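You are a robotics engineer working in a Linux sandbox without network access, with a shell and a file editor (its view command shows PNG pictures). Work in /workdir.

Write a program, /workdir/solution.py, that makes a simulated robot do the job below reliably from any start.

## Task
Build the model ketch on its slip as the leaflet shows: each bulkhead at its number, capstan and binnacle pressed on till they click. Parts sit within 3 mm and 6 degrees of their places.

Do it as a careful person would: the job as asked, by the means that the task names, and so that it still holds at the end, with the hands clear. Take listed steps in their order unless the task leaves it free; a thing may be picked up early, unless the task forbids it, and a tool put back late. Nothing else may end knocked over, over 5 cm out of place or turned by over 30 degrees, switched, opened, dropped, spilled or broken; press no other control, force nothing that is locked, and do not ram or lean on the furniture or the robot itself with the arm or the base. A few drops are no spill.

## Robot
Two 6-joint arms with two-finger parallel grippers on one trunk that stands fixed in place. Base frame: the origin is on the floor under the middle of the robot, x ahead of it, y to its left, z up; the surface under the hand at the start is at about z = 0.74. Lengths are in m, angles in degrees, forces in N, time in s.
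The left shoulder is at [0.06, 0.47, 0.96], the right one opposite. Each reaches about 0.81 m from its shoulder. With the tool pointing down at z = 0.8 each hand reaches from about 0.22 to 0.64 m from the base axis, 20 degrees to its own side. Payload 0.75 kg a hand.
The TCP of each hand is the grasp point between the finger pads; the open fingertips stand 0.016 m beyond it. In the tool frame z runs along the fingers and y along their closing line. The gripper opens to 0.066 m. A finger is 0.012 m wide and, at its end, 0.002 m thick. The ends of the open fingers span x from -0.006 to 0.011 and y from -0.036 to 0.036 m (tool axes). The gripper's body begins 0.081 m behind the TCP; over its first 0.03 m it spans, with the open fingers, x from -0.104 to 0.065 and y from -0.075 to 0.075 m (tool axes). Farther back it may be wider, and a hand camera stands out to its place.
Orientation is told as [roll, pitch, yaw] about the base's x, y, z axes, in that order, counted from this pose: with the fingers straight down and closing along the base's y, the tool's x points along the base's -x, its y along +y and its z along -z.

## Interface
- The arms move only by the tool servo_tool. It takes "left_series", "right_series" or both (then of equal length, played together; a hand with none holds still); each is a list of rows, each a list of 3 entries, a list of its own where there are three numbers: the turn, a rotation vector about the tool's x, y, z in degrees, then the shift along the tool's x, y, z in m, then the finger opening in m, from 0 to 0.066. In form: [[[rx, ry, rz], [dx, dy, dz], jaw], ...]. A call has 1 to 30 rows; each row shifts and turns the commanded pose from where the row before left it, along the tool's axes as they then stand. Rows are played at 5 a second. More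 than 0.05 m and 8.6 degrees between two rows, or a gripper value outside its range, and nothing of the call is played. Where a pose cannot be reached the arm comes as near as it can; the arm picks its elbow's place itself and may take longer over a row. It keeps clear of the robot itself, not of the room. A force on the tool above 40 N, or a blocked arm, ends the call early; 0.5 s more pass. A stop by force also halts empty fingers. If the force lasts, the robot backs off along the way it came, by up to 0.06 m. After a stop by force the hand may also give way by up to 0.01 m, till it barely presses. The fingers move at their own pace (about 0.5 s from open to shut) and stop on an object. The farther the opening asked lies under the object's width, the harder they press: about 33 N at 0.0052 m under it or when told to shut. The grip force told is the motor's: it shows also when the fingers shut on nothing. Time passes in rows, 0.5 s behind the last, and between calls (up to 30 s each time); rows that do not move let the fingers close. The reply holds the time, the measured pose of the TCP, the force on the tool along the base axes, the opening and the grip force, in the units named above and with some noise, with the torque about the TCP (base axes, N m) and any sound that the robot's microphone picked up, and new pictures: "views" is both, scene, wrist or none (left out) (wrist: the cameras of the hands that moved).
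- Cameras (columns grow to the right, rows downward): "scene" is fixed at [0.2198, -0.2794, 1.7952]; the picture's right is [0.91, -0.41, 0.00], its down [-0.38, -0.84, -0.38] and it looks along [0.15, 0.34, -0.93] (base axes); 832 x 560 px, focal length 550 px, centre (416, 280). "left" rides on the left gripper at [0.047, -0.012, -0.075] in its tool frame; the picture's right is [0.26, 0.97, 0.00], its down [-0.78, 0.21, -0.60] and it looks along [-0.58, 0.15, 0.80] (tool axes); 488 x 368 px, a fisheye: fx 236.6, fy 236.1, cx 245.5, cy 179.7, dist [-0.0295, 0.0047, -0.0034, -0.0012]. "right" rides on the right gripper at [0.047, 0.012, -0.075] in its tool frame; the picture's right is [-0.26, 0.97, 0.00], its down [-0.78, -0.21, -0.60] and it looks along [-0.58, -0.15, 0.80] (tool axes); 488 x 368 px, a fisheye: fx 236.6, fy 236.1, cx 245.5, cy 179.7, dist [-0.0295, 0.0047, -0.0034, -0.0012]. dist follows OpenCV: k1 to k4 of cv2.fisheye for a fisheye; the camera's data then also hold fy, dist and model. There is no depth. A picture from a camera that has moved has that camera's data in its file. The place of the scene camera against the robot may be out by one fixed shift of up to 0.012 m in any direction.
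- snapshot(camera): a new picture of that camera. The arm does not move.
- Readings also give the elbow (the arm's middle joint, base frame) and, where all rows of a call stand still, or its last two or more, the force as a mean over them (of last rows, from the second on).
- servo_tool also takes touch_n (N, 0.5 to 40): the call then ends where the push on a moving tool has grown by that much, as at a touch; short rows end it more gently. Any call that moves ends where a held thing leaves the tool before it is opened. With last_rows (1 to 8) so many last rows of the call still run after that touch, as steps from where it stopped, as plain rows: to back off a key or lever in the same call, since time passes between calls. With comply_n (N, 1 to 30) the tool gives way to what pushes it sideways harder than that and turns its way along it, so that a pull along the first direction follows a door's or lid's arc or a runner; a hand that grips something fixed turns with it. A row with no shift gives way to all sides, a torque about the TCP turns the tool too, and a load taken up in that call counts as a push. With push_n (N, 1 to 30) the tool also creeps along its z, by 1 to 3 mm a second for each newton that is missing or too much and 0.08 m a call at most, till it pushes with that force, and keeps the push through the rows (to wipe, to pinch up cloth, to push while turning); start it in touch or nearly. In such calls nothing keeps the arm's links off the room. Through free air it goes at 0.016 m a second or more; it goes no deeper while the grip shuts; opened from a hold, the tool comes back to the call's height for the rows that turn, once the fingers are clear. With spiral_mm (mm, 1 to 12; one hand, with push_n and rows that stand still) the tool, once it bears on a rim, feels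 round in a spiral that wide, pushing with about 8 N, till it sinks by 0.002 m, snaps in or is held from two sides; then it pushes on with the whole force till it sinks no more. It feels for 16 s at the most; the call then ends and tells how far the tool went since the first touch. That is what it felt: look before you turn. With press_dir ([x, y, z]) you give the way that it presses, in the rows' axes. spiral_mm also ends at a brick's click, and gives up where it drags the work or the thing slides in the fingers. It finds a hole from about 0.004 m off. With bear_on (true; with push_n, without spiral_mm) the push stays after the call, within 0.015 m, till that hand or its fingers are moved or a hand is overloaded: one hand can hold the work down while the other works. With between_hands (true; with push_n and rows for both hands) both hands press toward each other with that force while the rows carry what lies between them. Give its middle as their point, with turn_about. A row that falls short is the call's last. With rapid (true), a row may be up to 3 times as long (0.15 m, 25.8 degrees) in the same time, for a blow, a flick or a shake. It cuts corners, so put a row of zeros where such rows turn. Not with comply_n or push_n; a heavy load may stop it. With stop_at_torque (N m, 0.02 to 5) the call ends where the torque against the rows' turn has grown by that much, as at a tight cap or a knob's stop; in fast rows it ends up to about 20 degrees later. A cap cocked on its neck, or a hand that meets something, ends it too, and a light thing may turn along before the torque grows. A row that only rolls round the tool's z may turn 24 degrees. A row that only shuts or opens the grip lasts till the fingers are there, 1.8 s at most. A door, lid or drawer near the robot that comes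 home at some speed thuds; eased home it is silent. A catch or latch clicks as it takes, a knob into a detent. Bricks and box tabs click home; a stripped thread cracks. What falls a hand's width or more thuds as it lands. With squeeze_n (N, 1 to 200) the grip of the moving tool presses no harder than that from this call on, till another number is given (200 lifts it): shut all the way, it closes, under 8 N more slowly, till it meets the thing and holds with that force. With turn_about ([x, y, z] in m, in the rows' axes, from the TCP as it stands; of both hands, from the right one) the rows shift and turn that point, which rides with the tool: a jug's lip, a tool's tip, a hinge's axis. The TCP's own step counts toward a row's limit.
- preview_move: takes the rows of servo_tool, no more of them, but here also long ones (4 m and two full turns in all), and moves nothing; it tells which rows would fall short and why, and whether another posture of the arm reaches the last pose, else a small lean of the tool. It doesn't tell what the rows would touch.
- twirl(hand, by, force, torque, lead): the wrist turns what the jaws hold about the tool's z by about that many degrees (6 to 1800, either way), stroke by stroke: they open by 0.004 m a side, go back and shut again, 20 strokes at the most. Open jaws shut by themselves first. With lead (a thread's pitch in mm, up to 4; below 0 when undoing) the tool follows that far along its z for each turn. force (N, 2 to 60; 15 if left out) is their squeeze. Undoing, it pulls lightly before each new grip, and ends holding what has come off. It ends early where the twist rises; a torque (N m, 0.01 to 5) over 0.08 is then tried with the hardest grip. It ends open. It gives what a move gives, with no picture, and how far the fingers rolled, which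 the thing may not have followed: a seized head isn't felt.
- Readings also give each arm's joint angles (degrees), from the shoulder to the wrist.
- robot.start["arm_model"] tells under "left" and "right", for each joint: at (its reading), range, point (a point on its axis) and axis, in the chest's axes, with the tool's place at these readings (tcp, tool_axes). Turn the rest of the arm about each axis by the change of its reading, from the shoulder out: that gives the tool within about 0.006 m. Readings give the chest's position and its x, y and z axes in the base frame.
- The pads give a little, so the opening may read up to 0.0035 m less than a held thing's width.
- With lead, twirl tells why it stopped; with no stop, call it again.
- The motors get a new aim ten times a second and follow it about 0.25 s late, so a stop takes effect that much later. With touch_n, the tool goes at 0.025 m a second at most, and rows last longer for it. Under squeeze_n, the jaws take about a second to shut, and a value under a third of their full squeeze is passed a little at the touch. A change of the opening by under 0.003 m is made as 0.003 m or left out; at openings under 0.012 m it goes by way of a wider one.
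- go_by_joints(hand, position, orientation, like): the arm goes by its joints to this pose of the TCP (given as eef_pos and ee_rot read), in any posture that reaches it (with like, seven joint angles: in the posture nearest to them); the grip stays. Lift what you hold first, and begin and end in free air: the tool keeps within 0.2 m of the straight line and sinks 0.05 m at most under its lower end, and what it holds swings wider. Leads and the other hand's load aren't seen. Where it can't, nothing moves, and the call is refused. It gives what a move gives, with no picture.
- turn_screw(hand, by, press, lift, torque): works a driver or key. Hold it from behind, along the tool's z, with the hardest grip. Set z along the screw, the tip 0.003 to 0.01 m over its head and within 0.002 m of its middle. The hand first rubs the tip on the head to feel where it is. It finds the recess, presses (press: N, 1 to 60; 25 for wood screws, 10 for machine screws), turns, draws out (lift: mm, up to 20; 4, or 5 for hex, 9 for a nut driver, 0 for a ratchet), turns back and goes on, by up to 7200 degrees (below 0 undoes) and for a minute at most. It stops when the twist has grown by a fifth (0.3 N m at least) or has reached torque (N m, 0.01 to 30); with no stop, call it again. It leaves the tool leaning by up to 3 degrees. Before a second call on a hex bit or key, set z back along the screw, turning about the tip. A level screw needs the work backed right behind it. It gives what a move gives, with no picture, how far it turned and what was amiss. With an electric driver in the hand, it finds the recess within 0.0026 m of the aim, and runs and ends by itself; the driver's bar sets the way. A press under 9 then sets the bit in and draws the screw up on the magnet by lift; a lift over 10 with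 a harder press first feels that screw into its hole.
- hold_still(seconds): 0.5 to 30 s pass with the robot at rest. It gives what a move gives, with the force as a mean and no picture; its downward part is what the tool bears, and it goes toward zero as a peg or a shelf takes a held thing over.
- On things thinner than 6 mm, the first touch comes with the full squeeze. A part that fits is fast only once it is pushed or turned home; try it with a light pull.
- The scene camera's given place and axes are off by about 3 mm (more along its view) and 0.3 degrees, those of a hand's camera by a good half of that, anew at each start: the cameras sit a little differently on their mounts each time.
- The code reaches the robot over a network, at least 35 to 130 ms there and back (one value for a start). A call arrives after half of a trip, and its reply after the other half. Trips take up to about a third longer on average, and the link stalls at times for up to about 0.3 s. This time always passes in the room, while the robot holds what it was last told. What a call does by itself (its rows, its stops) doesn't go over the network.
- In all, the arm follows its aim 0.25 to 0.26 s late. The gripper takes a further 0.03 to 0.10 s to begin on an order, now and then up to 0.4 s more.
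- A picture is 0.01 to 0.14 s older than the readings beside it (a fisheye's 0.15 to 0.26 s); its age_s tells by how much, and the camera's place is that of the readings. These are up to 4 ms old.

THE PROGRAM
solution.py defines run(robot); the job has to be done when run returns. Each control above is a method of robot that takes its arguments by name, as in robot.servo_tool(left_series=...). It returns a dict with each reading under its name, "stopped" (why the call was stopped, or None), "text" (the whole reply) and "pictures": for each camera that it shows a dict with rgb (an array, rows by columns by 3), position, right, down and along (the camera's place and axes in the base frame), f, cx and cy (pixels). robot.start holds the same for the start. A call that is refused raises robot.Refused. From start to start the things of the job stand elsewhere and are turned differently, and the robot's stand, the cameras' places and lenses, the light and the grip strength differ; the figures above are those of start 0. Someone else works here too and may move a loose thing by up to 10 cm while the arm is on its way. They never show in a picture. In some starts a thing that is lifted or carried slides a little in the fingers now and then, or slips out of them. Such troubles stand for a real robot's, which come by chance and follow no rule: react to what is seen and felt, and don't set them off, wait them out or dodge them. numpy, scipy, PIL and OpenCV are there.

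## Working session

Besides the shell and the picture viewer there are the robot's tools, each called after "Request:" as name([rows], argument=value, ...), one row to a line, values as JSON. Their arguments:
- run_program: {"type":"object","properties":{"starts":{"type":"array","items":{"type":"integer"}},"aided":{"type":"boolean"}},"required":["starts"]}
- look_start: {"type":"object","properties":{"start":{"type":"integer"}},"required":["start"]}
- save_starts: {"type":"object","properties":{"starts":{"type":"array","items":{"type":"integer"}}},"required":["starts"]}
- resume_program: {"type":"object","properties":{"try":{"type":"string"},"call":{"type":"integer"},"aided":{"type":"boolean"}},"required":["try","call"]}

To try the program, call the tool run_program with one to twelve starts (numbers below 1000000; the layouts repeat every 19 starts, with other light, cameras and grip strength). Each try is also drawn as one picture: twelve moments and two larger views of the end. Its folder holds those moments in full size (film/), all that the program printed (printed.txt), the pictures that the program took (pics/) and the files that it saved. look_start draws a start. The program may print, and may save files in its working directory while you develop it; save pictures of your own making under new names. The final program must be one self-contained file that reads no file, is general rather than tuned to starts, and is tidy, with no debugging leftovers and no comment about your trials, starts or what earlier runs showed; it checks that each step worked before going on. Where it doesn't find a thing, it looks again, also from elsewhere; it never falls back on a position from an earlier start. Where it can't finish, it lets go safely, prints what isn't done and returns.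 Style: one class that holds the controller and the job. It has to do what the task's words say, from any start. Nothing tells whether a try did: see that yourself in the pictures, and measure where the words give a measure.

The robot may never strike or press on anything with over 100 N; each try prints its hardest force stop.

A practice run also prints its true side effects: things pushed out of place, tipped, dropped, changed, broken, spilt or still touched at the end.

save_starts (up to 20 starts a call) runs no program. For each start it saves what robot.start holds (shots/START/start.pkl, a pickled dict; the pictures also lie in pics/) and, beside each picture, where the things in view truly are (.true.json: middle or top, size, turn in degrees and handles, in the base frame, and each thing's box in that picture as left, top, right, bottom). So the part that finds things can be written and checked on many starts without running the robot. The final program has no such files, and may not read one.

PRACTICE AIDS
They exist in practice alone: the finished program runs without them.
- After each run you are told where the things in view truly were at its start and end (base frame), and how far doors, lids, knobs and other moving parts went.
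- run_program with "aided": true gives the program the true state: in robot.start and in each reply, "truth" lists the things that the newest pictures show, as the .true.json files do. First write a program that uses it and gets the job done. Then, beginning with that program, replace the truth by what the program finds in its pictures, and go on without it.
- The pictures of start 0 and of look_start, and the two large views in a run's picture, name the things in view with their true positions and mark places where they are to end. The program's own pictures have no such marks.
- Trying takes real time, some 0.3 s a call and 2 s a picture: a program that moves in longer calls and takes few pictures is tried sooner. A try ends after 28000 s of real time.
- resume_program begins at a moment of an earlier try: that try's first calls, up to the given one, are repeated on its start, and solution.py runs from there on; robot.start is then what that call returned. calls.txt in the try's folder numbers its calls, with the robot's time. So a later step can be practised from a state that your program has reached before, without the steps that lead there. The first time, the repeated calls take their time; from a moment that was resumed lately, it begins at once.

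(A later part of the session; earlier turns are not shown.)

View /workdir/v/a.png

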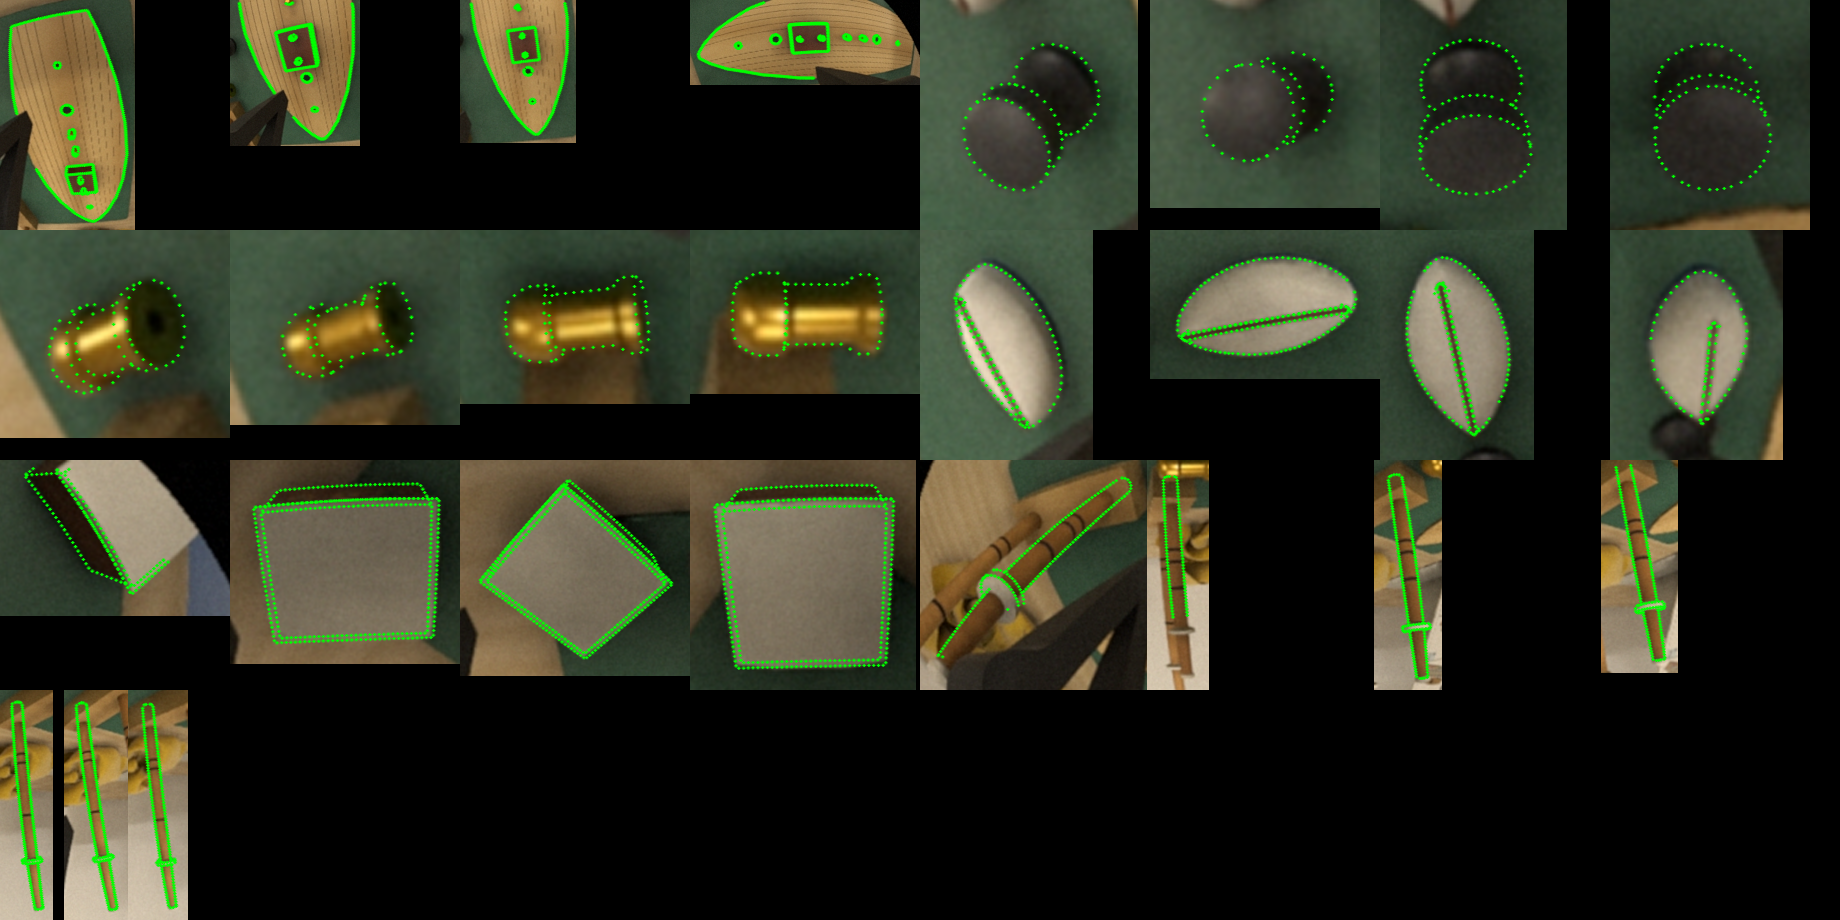

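```bash
cd /workdir && cat dev/mk.sh && wc -l src/*.py dev/*.py && cat src/geo.py
```

```text
cd /workdir; cat src/geo.py src/fit.py src/arm.py src/kit.py src/world.py $( [ -f src/move.py ] && echo src/move.py ) $( [ -f src/find.py ] && echo src/find.py ) $( [ -f src/job.py ] && echo src/job.py ) > dev/lib.py
    80 src/arm.py
   110 src/fit.py
   289 src/geo.py
    46 src/kit.py
   139 src/world.py
     9 dev/a2.py
    31 dev/base0.py
    66 dev/base1.py
    29 dev/c1.py
    19 dev/c10.py
    15 dev/c11.py
    19 dev/c12.py
    23 dev/c2.py
     7 dev/c3.py
    32 dev/c4.py
    31 dev/c5.py
    30 dev/c6.py
    12 dev/c7.py
     4 dev/c8.py
    11 dev/c9.py
    27 dev/e1.py
    11 dev/e2.py
    53 dev/e3.py
    30 dev/e4.py
    12 dev/e5.py
    16 dev/e6.py
    12 dev/e7.py
    44 dev/e8.py
    27 dev/e9.py
    30 dev/kin.py
    14 dev/kin0.py
     8 dev/lg.py
   664 dev/lib.py
    14 dev/mont.py
    34 dev/shapes.py
    95 dev/tools.py
  2093 total
from functools import lru_cache
from types import SimpleNamespace as Record

import cv2
import numpy as np
from scipy.spatial import ConvexHull
from scipy.spatial.transform import Rotation

MM = 1e-3
DEG = np.pi / 180
X, Y, Z = np.eye(3)


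# ---------------------------------------------------------------- poses

def unit(v):
    v = np.asarray(v, float)
    return v / np.maximum(np.linalg.norm(v, axis=-1, keepdims=True), 1e-12)


def turn(vector):
    """Rotation matrix of a rotation vector."""
    return cv2.Rodrigues(np.asarray(vector, float).reshape(3, 1))[0]


def turn_of(matrix):
    """Rotation vector of a rotation matrix or pose."""
    return Rotation.from_matrix(matrix[:3, :3]).as_rotvec()


def pose(place=(0, 0, 0), axes=None):
    out = np.eye(4)
    out[:3, 3] = place
    if axes is not None:
        out[:3, :3] = axes
    return out


def flat_pose(x, y, z, yaw):
    return pose((x, y, z), turn(Z * yaw))


def inverse(T):
    return pose(-T[:3, :3].T @ T[:3, 3], T[:3, :3].T)


def apply(T, points):
    return np.asarray(points) @ T[:3, :3].T + T[:3, 3]


def shifted(T, shift):
    return pose(T[:3, 3] + shift, T[:3, :3])


def nudged(T, step):
    """The pose shifted by step[:3] and turned about its own origin by step[3:], in the outer axes."""
    return pose(T[:3, 3] + step[:3], turn(step[3:]) @ T[:3, :3])


def difference(A, B):
    """The step that nudges pose B to pose A."""
    return np.r_[A[:3, 3] - B[:3, 3], turn_of(A[:3, :3] @ B[:3, :3].T)]


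def yaw_of(T):
    return np.arctan2(T[1, 0], T[0, 0])


def wrap(angle):
    return (angle + np.pi) % (2 * np.pi) - np.pi


# ---------------------------------------------------------------- shapes
# A shape is a list of edges (two ends, the normals of the two faces, sharp or not) to be matched with pictures,
# and a list of convex blocks that hide what lies behind them. Sizes are given in mm.

def block(points):
    points = np.asarray(points, float) * MM
    planes = ConvexHull(points).equations
    planes = planes[np.unique(planes.round(5), axis=0, return_index=True)[1]]
    centre = (points.min(0) + points.max(0)) / 2
    return Record(normals=planes[:, :3], offsets=planes[:, 3], centre=centre,
                  radius=np.linalg.norm(points - centre, axis=1).max())


def piece(a, b, n1, n2, sharp, blocks=()):
    count = len(a)
    wide = [np.broadcast_to(np.asarray(v, float), (count, 3)) for v in (a, b, n1, n2)]
    return Record(a=wide[0] * MM, b=wide[1] * MM, n1=wide[2], n2=wide[3],
                  sharp=np.broadcast_to(sharp, count), blocks=list(blocks))


def join(*pieces):
    arrays = {key: np.concatenate([getattr(p, key) for p in pieces]) for key in ('a', 'b', 'n1', 'n2', 'sharp')}
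    return Record(**arrays, blocks=[b for p in pieces for b in p.blocks])


def prism(outline, low, high, axes=(X, Y, Z), parts=None):
    """An outline in the plane of the first two axes, drawn out along the third; parts are convex outlines that fill it."""
    outline = np.asarray(outline, float)
    ahead = np.roll(outline, -1, 0) - outline
    sense = np.sign(np.sum(outline[:, 0] * ahead[:, 1] - outline[:, 1] * ahead[:, 0]))
    u, v, w = axes
    side = unit(sense * (np.outer(ahead[:, 1], u) - np.outer(ahead[:, 0], v)))
    ring = np.outer(outline[:, 0], u) + np.outer(outline[:, 1], v)
    foot, top, before = ring + low * w, ring + high * w, np.roll(side, 1, 0)
    blocks = [block([x * u + y * v + z * w for x, y in part for z in (low, high)]) for part in parts or [outline]]
    return join(piece(foot, np.roll(foot, -1, 0), side, -w, True, blocks),
                piece(top, np.roll(top, -1, 0), side, w, True),
                piece(foot, top, side, before, np.sum(side * before, 1) < 0.5))


def rectangle(x0, x1, y0, y1):
    return [(x0, y0), (x1, y0), (x1, y1), (x0, y1)]


def box(x0, x1, y0, y1, z0, z1):
    return prism(rectangle(x0, x1, y0, y1), z0, z1)


def circle(x, y, radius, count=16):
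    angle = np.arange(count) * 2 * np.pi / count
    return np.c_[x + radius * np.cos(angle), y + radius * np.sin(angle)]


def mark(outline, level, axes=(X, Y, Z)):
    """An outline on a face whose normal is the third axis."""
    outline = np.asarray(outline, float)
    ring = np.outer(outline[:, 0], axes[0]) + np.outer(outline[:, 1], axes[1]) + level * axes[2]
    return piece(ring, np.roll(ring, -1, 0), axes[2], axes[2], True)


def loft(rings, convex=False):
    """A closed body through rings of equally many points, each running counter-clockwise, from the bottom up."""
    rings = np.asarray(rings, float)
    ahead = np.roll(rings, -1, 1)
    faces = unit(np.cross(ahead[1:] - rings[:-1], rings[1:] - ahead[:-1]))
    cap = np.broadcast_to(Z, (1,) + faces.shape[1:])
    below, above, before = np.r_[-cap, faces], np.r_[faces, cap], np.roll(faces, 1, 1)
    bands = [rings] if convex else [rings[i:i + 2] for i in range(len(rings) - 1)]
    blocks = [block(band.reshape(-1, 3)) for band in bands if np.ptp(band[..., 2]) > 0.01]
    rows = [v.reshape(-1, 3) for v in (rings, ahead, below, above, rings[:-1], rings[1:], faces, before)]
    return join(piece(*rows[:4], np.sum(rows[2] * rows[3], 1) < 0.5, blocks),
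                piece(*rows[4:], np.sum(rows[6] * rows[7], 1) < 0.5))


def lathe(profile, x=0.0, y=0.0, count=24, convex=False):
    """A turned body from (radius, height) pairs."""
    return loft([np.c_[circle(x, y, r, count), np.full(count, z)] for r, z in profile], convex)


def screen(points):
    """A convex block that only hides things."""
    none = np.zeros((0, 3))
    return piece(none, none, none, none, False, [block(points)])


def hidden(shape, eye, points, slack=0.7 * MM):
    """Which points the shape hides from the eye, all in the shape's frame."""
    rays = points - eye
    length = np.linalg.norm(rays, axis=1)
    rays = rays / length[:, None]
    out = np.zeros(len(points), bool)
    for b in shape.blocks:
        to_centre = b.centre - eye
        along = rays @ to_centre
        near = np.flatnonzero(~out & (to_centre @ to_centre - along ** 2 < b.radius ** 2) & (along - b.radius < length))
        if len(near):
            slope = rays[near] @ b.normals.T
            with np.errstate(divide='ignore', invalid='ignore'):
                reach = -(b.normals @ eye + b.offsets + 0.08 * MM) / slope
            enter = np.where(slope < 0, reach, 0).max(1)
            leave = np.where(slope >= 0, reach, np.inf).min(1)
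            out[near] = (enter < leave) & (enter < length[near] - slack)
    return out


# ---------------------------------------------------------------- pictures

def make_view(picture):
    """A picture with its camera, ready for measuring."""
    axes = Rotation.from_matrix(np.column_stack([picture[k] for k in ('right', 'down', 'along')])).as_matrix()
    rgb = np.ascontiguousarray(picture['rgb'])
    fisheye = picture.get('model') == 'fisheye'
    return Record(rgb=rgb, smooth=cv2.GaussianBlur(rgb.astype(np.float32), (0, 0), 0.6), fisheye=fisheye,
                  focal=np.array([picture['f'], picture.get('fy', picture['f'])], float),
                  centre=np.array([picture['cx'], picture['cy']], float) - 0.5,
                  dist=np.asarray(picture['dist'], float) if fisheye else None,
                  told=pose(picture['position'], axes), pose=pose(picture['position'], axes), screens=[])


def bend(view, angle):
    k, a2 = view.dist, angle * angle
    return angle * (1 + a2 * (k[0] + a2 * (k[1] + a2 * (k[2] + a2 * k[3]))))


def project(view, points):
    """Pixels of points that are given in the camera's frame."""
    if not view.fisheye:
        return points[..., :2] / np.maximum(points[..., 2:], 1e-3) * view.focal + view.centre
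    radius = np.maximum(np.linalg.norm(points[..., :2], axis=-1, keepdims=True), 1e-9)
    angle = np.minimum(np.arctan2(radius, points[..., 2:]), 1.4)
    return points[..., :2] / radius * bend(view, angle) * view.focal + view.centre


def pixel_rays(view, pixels):
    """Directions of pixels in the camera's frame."""
    flat = (np.asarray(pixels, float) - view.centre) / view.focal
    if not view.fisheye:
        return unit(np.concatenate([flat, np.ones(flat.shape[:-1] + (1,))], -1))
    radius = np.maximum(np.linalg.norm(flat, axis=-1, keepdims=True), 1e-9)
    angle = radius.copy()
    for _ in range(6):
        angle = np.minimum(angle * radius / bend(view, angle), 1.4)
    return np.concatenate([flat / radius * np.sin(angle), np.cos(angle)], -1)


def in_picture(view, pixels, margin=4):
    height, width = view.rgb.shape[:2]
    inside = (pixels >= margin).all(-1) & (pixels[..., 0] < width - margin) & (pixels[..., 1] < height - margin)
    if view.fisheye:
        inside &= np.linalg.norm(pixels - view.centre, axis=-1) < 0.485 * width - margin
    return inside


def sample(image, pixels):
    """The image's values at pixels, of any array shape."""
    flat = np.asarray(pixels, np.float32).reshape(-1, 2)
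    count = len(flat)
    grid = np.resize(flat, ((count + 1023) // 1024 * 1024, 2)).reshape(-1, 1024, 2)
    values = cv2.remap(image, grid, None, cv2.INTER_LINEAR, borderMode=cv2.BORDER_REPLICATE)
    return values.reshape((-1,) + image.shape[2:])[:count].reshape(np.shape(pixels)[:-1] + image.shape[2:])


def edge_points(view, shape, T, others=(), spacing=4.0, apart=2.2):
    """Points on the edges of a shape that the camera sees. T and the others' poses are in the camera's frame."""
    eye = inverse(T)[:3, 3]
    sight = unit(eye - (shape.a + shape.b) / 2)
    f1, f2 = np.sum(shape.n1 * sight, 1), np.sum(shape.n2 * sight, 1)
    edges = np.flatnonzero(np.where(shape.sharp, np.maximum(f1, f2) > 0.03, f1 * f2 < 0))
    a, b = shape.a[edges], shape.b[edges]
    ra, rb = unit(a - eye), unit(b - eye)
    size = np.arccos(np.clip(np.sum(ra * rb, 1), -1, 1)) * view.focal[0] / spacing
    count = np.diff(np.r_[0, np.round(np.cumsum(size))]).astype(int)
    which = np.repeat(np.arange(len(edges)), count)
    share = (np.arange(len(which)) - np.repeat(np.cumsum(count) - count, count) + 0.5) / count[which]
    da, db = np.linalg.norm(a - eye, axis=1)[which], np.linalg.norm(b - eye, axis=1)[which]
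    share = share * da / (share * da + (1 - share) * db)
    points = a[which] + share[:, None] * (b - a)[which]
    ahead = unit(b - a)[which]
    seen = apply(T, points)
    pixels = project(view, seen)
    keep = np.flatnonzero(in_picture(view, pixels) & (seen[:, 2] > 0.01))
    keep = keep[~hidden(shape, eye, points[keep])]
    tangent = unit(project(view, apply(T, points[keep] + 0.1 * MM * ahead[keep])) - pixels[keep])
    normal = np.c_[-tangent[:, 1], tangent[:, 0]]
    free = np.ones(len(keep), bool)
    for other, place in list(others) + view.screens:
        back = inverse(place)
        free[free] = ~hidden(other, back[:3, 3], apply(back, seen[keep[free]]))
    keep, tangent, normal = keep[free], tangent[free], normal[free]
    gap = pixels[keep][None] - pixels[keep][:, None]
    across, along = np.abs(np.einsum('ijk,ik->ij', gap, normal)), np.abs(np.einsum('ijk,ik->ij', gap, tangent))
    crowded = ((across < apart) & (across > 0.3 + 0.25 * along) & (along < 0.6 * spacing)).any(1)
    keep, normal = keep[~crowded], normal[~crowded]
    return Record(points=points[keep], pixels=pixels[keep], normal=normal, edge=edges[which[keep]], share=share[keep])


def edge_profiles(view, pixels, normal, reach):
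    """How fast the colour changes across an edge, in steps of half a pixel to either side of it."""
    offsets = np.arange(-reach - 1, reach + 1.01, 0.5)
    tangent = np.c_[normal[:, 1], -normal[:, 0]]
    line = pixels[:, None] + offsets[None, :, None] * normal[:, None]
    colour = sum(sample(view.smooth, line + side * tangent[:, None]) for side in (-1.0, 0.0, 1.0)) / 3
    return offsets[1:-1], np.linalg.norm(colour[:, 2:] - colour[:, :-2], axis=-1)


def find_edges(view, pixels, normal, reach):
    """The offset to the likeliest edge along each normal, and a weight for it (0 where there is none)."""
    offsets, slope = edge_profiles(view, pixels, normal, reach)
    mid, left, right = slope[:, 1:-1], slope[:, :-2], slope[:, 2:]
    offsets = offsets[1:-1]
    peak = (mid >= left) & (mid > right) & (mid > 4)
    merit = peak * mid / (mid + 15) * np.exp(-0.5 * (offsets / (0.6 * reach)) ** 2)
    rows, best = np.arange(len(pixels)), merit.argmax(1)
    m, l, r = mid[rows, best], left[rows, best], right[rows, best]
    offset = offsets[best] + 0.25 * (l - r) / np.minimum(l + r - 2 * m, -1e-6)
    found = peak[rows, best]
    return np.where(found, offset, 0), found * m * m / (m * m + 150)
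```

```bash
cd /workdir && cat src/fit.py src/arm.py src/kit.py
```

```text
# ---------------------------------------------------------------- fitting shapes to pictures

def edge_gradients(view, seen, normal):
    """How far each edge point moves along its normal (pixels) as it moves in the camera's frame."""
    here = project(view, seen)
    return np.stack([np.sum((project(view, seen + 1e-5 * axis) - here) * normal, 1) for axis in (X, Y, Z)], 1) / 1e-5


def fit_shape(view, shape, T, spread, others=(), reaches=(5, 3, 2), prior=None, spacing=4.0):
    """Pull a shape's pose (camera frame) onto the picture's edges.

    spread (6 x k) holds the steps by which the prior pose may be off, as columns of one standard deviation."""
    prior = T if prior is None else prior
    amount = np.linalg.lstsq(spread, difference(T, prior), rcond=None)[0]
    T = nudged(prior, spread @ amount)
    for reach in reaches:
        edges = edge_points(view, shape, T, others, spacing, apart=min(2.2, 0.55 * spacing))
        if len(edges.points) < 8:
            return Record(pose=T, share=0.0, count=0, merit=0.0, cov=spread @ spread.T)
        offset, strength = find_edges(view, edges.pixels, edges.normal, reach)
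        goal = edges.pixels + offset[:, None] * edges.normal
        for scale in np.array([0.5, 0.3, 0.2, 0.2]) * reach:
            seen = apply(T, edges.points)
            miss = np.sum((goal - project(view, seen)) * edges.normal, 1)
            gradient = edge_gradients(view, seen, edges.normal)
            rows = np.c_[gradient, np.cross(seen - T[:3, 3], gradient)] @ spread
            weight = strength / (1 + (miss / scale) ** 2) ** 2 * spacing / 4
            information = rows.T @ (rows * weight[:, None]) + np.eye(len(amount))
            amount = amount + np.linalg.solve(information, rows.T @ (weight * miss) - amount)
            T = nudged(prior, spread @ amount)
    agree = (strength > 0.2) * np.exp(-0.5 * (miss / 0.7) ** 2)
    return Record(pose=T, share=agree.mean(), count=len(miss), merit=agree.sum() / (len(miss) + 10),
                  cov=spread @ np.linalg.inv(information) @ spread.T)


def edge_maps(view, width):
    """For eight directions, how strong an edge lies near each pixel."""
    gx, gy = (cv2.Sobel(view.smooth, cv2.CV_32F, *d) / 8 for d in ((1, 0), (0, 1)))
    xx, xy, yy = (gx * gx).sum(2), (gx * gy).sum(2), (gy * gy).sum(2)
    size = np.sqrt(xx + yy)
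    twice = np.arctan2(2 * xy, xx - yy)
    maps = []
    for k in range(8):
        strong = (size / (size + 12) * np.maximum(np.cos(twice - k * np.pi / 4), 0) ** 2).astype(np.float32)
        maps.append(cv2.GaussianBlur(strong, (0, 0), width) - cv2.GaussianBlur(strong, (0, 0), 4 * width))
    return np.array(maps)


def edge_scores(view, maps, seen, normal):
    """Mean edge strength for each candidate; seen is candidates x points x 3."""
    pixels = project(view, seen)
    column, row = np.moveaxis(np.round(pixels).astype(int), -1, 0)
    direction = np.round(np.arctan2(normal[:, 1], normal[:, 0]) * 8 / np.pi).astype(int) % 8
    values = maps[direction, np.clip(row, 0, maps.shape[1] - 1), np.clip(column, 0, maps.shape[2] - 1)]
    return (values * in_picture(view, pixels)).mean(1)


def seek_shape(view, shape, T, spread, others=(), tries=4, spacing=4.0, draws=3000):
    """Fit a shape whose pose (camera frame) may be off by many pixels."""
    edges = edge_points(view, shape, T, others, spacing)
    starts = [T]
    if len(edges.points) >= 8:
        pick = np.linspace(0, len(edges.points) - 1, min(len(edges.points), 160)).astype(int)
        arms, normal = edges.points[pick] @ T[:3, :3].T, edges.normal[pick]
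        gradient = edge_gradients(view, arms + T[:3, 3], normal)
        rows = np.c_[gradient, np.cross(arms, gradient)] @ spread
        metric = rows.T @ rows / len(rows)
        random = np.random.default_rng(0)
        amounts = random.normal(size=(draws, spread.shape[1])) * 1.3
        for width in (3.0, 2.0, 1.3):
            steps = amounts @ spread.T
            seen = np.einsum('kij,nj->kni', Rotation.from_rotvec(steps[:, 3:]).as_matrix(), arms)
            score = edge_scores(view, edge_maps(view, width), seen + T[:3, 3] + steps[:, None, :3], normal)
            ranked = amounts[np.argsort(-score * np.exp(-0.02 * np.sum(amounts ** 2, 1)))]
            best = []
            while len(ranked) and len(best) < (tries if width < 1.5 else 12):
                best.append(ranked[0])
                gap = ranked - ranked[0]
                ranked = ranked[np.sum(gap @ metric * gap, 1) > 2 * width ** 2]
            near = np.linalg.cholesky(np.linalg.inv(metric / (0.45 * width) ** 2 + 2 * np.eye(len(metric))))
            amounts = np.repeat(best, draws // 24, 0)
            amounts = np.r_[best, amounts + random.normal(size=amounts.shape) @ near.T]
        starts += [nudged(T, spread @ amount) for amount in best]
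    fits = [fit_shape(view, shape, start, spread, others, (4, 2.5), T, 1.5 * spacing) for start in starts]
    return fit_shape(view, shape, max(fits, key=lambda f: f.merit).pose, spread, others, (3, 2, 2), T, spacing)


def swing(T, pivot, shift, angle):
    """The spread of a pose that may shift and may turn about a pivot; the columns are steps for nudged()."""
    arm = T[:3, 3] - pivot
    columns = [np.r_[s * axis, 0, 0, 0] for s, axis in zip(np.broadcast_to(shift, 3), (X, Y, Z)) if s]
    columns += [np.r_[np.cross(axis, arm), axis] * a for a, axis in zip(np.broadcast_to(angle, 3), (X, Y, Z)) if a]
    return np.array(columns).T


def match_shape(view, shape, T, spread, others=()):
    """Fit a shape, with as wide a search as the spread of its pose calls for."""
    arms = (shape.a[::max(1, len(shape.a) // 40)]) @ T[:3, :3].T
    pixels = project(view, arms + T[:3, 3])
    inside = in_picture(view, pixels, -30) & (arms[:, 2] + T[2, 3] > 0.02)
    if not inside.any():
        return Record(pose=T, share=0.0, count=0, merit=0.0, cov=spread @ spread.T)
    moved = [project(view, arms + T[:3, 3] + step[:3] + np.cross(step[3:], arms)) - pixels for step in spread.T]
    doubt = np.sqrt(np.square(moved).sum((0, 2)))[inside].mean()
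    spacing = np.clip(np.ptp(pixels[inside], axis=0).max() / 30, 2.0, 4.0)
    if doubt > 1.6:
        return seek_shape(view, shape, T, spread, others, spacing=spacing, draws=3000 if doubt > 5 else 720)
    return fit_shape(view, shape, T, spread, others, (4, 2.5, 2), spacing=spacing)


# ---------------------------------------------------------------- arms
# Six joints, counted as on the right arm. Lengths of the hand's parts are in mm, h running back from the TCP.

JOINT_AXES = (Z, Y, Y, Z, Y, Z)
LINKS = np.array([(0, 0, 0), (0.05955, 0, 0.3), (0, 0, 0.3), (0, 0, 0), (0, 0, 0), (0, 0, 0.1997)])
JOINT_LOW, JOINT_HIGH = np.array([(-120, -50, 27, -160, 14, -168), (120, 66, 160, 160, 120, 168)]) * DEG
WIDEST = 0.066
FINGERS_DOWN = np.diag([-1.0, 1.0, -1.0])


def arm_frames(shoulder, q):
    """A point on each joint's axis, the axes, and the pose of the tool."""
    place, axes, points, directions = shoulder, np.eye(3), [], []
    for angle, axis, link in zip(q, JOINT_AXES, LINKS):
        axes = axes @ turn(axis * angle)
        points.append(place)
        directions.append(axes @ axis)
        place = place + axes @ link
    return Record(points=np.array(points), axes=np.array(directions), tool=pose(place, axes))


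def solve_joints(shoulder, tool):
    """The joint angles for a pose of the tool, elbow up; the arm is stretched toward a pose that is too far."""
    wrist = tool[:3, 3] - tool[:3, :3] @ LINKS[5] - shoulder
    upper, fore, crook = np.linalg.norm(LINKS[1]), LINKS[2, 2], np.arctan2(LINKS[1, 0], LINKS[1, 2])
    span = np.clip(np.linalg.norm(wrist), 0.05, upper + fore - 1e-6)
    waist = np.arctan2(wrist[1], wrist[0])
    lean = np.arctan2(np.hypot(wrist[0], wrist[1]), wrist[2]) - crook
    lean -= np.arccos((upper ** 2 + span ** 2 - fore ** 2) / (2 * upper * span))
    elbow = crook + np.arccos((span ** 2 - upper ** 2 - fore ** 2) / (2 * upper * fore))
    rest = turn(-Y * (lean + elbow)) @ turn(-Z * waist) @ tool[:3, :3]
    return np.array([waist, lean, elbow, np.arctan2(rest[1, 2], rest[0, 2]), np.arccos(np.clip(rest[2, 2], -1, 1)),
                     np.arctan2(rest[2, 1], -rest[2, 0])])


def joint_room(q):
    """How far the joints are from the ends of their working range."""
    return min((q - JOINT_LOW).min(), (JOINT_HIGH - q).min())


def joint_leads(q):
    """How far the motors' aim has to lie beyond the joints for them to move down and up their range."""
    heavy = np.sin(max(q[1], 0))
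    return (np.array([-0.12, -1.7 - 1.7 * heavy, -0.7, -0.15, -0.15, -0.15]) * DEG,
            np.array([0.15, -0.05 - 0.4 * heavy, -0.05, 0.15, 0.15, 0.15]) * DEG)


def read_pose(place, angles):
    return pose(place, Rotation.from_euler('xyz', angles, degrees=True).as_matrix() @ FINGERS_DOWN)


def hand_blocks(opening):
    """Convex blocks that cover the fingers and the gripper's body, in the tool's frame."""
    def hull(*sections):
        return np.array([(x, y, -h) for h, xs, ys in sections for x in xs for y in ys], float)

    finger = [hull((-17.5, (-4, 7), (0, 2.5)), (0, (-10, 10), (0, 9.5)), (30, (-24, 15), (3, 25)), (46, (-29, 17), (5, 30))),
              hull((31, (10, 17), (4, 30)), (39, (10, 27), (4, 30)), (50, (10, 27), (4, 30)), (57, (10, 22), (4, 30))),
              hull((46, (-29, 22), (5, 31)), (76, (-21, 21), (5, 31)))]
    fingers = [(points + Y * opening / 2 / MM) * (1, side, 1) for points in finger for side in (-1, 1)]
    body = [hull((near, xs, (-half, half)), (far, xs, (-half, half))) for near, far, xs, half in (
        (71, 100, (-37, 25), 75), (68, 100, (25, 66), 36), (100, 135, (-37, 25), 37), (83, 130, (-104, -35), 25),
        (135, 230, (-35, 35), 35))]
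    return fingers + body


JOINT_OFFSETS = np.array([1.2, 1.0, 1.0, 3.0, 2.0, 3.0]) * DEG
JOINT_WOBBLE = np.array([0.06, 0.08, 0.1, 0.2, 0.2, 0.2]) * DEG
MODEL_ERROR = np.r_[np.full(3, 0.12 * MM), np.full(3, 0.08 * DEG)]


@lru_cache(maxsize=64)
def hand_screen(opening, own):
    """What a hand hides from its own camera, or with its forearm from another."""
    blocks = hand_blocks(opening)[:7] if own else hand_blocks(opening)
    margin = 1.5 if own else 3.0
    corners = margin * np.array([(x, y, z) for x in (-1, 1) for y in (-1, 1) for z in (-1, 1)])
    return join(*[screen((points[:, None] + corners).reshape(-1, 3)) for points in blocks])


# ---------------------------------------------------------------- the kit
# Sizes in mm. Each thing's frame has its origin in the middle of its foot, z up and x toward the bow.

TABLE = 0.74
MAT = 8 * MM
STATIONS = 116 - 42.0 * np.arange(7)
KEEL_TOP = 85.7
BOW_PIN, STERN_PIN = 94.3, -115.3
FORE_STEP, AFT_STEP = 53.0, -73.0
SIDE_VIEW = (X, Z, -Y)


def slip_shape():
    top, low = KEEL_TOP, 59.8
    body = [(-157, low), (-157, 54.5), (-147, 16), (137, 16), (155.5, 50.5), (157.4, low)]
    stem = [(166.2, 101.8), (153.2, 101.8), (149.1, top)]
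    slots = [(x + side * half, z) for x in STATIONS
             for side, half, z in ((1, 4.3, top), (1, 3.07, top - 2.5), (1, 3.07, low),
                                   (-1, 3.07, low), (-1, 3.07, top - 2.5), (-1, 4.3, top))]
    ends = np.r_[152.5, STATIONS, -160.4]
    teeth = [rectangle(a + 3.4, b - 3.4, low, top) for a, b in zip(ends[1:], ends)]
    pieces = [box(-189.6, 189.6, -50.15, 50.15, 0, 16),
              prism(body[1:5] + stem + slots + [(-157, top)], -2.91, 2.91, SIDE_VIEW,
                    [body, stem + [body[-1], (149.1, low)]] + teeth)]
    for side in (-1, 1):
        pieces += [mark(rectangle(x - 12.14, x + 12.14, side * 23.77, side * 48.05), 16) for x in STATIONS]
        pieces += [box(-151, 139.7, side * 2.91, side * 4.0, 16, 29.1), box(-151, 139.7, side * 2.91, side * 18.1, 16, 17.4)]
        pieces += [box(x - 8.86, x + 8.86, side * 2.91, side * 8.8, 52, top) for x in (FORE_STEP, AFT_STEP)]
    pieces += [lathe([(2.5, top), (2.5, 98), (1.35, 101)], x, 0, 12, True) for x in (BOW_PIN, STERN_PIN)]
    return join(*pieces)


def rounded(half_x, half_y, radius):
    angle = np.radians([0, 30, 60, 90])
    corner = np.c_[half_x - radius + radius * np.cos(angle), half_y - radius + radius * np.sin(angle)]
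    return np.r_[corner, corner[::-1] * (-1, 1), -corner, corner[::-1] * (1, -1)]


def board_shape():
    return join(prism(rounded(165, 110, 6), 0, 8), box(72, 148, -81, -55, 8, 30))


def make_kit():
    return {'slip': dict(shape=slip_shape()), 'board': dict(shape=board_shape())}
```

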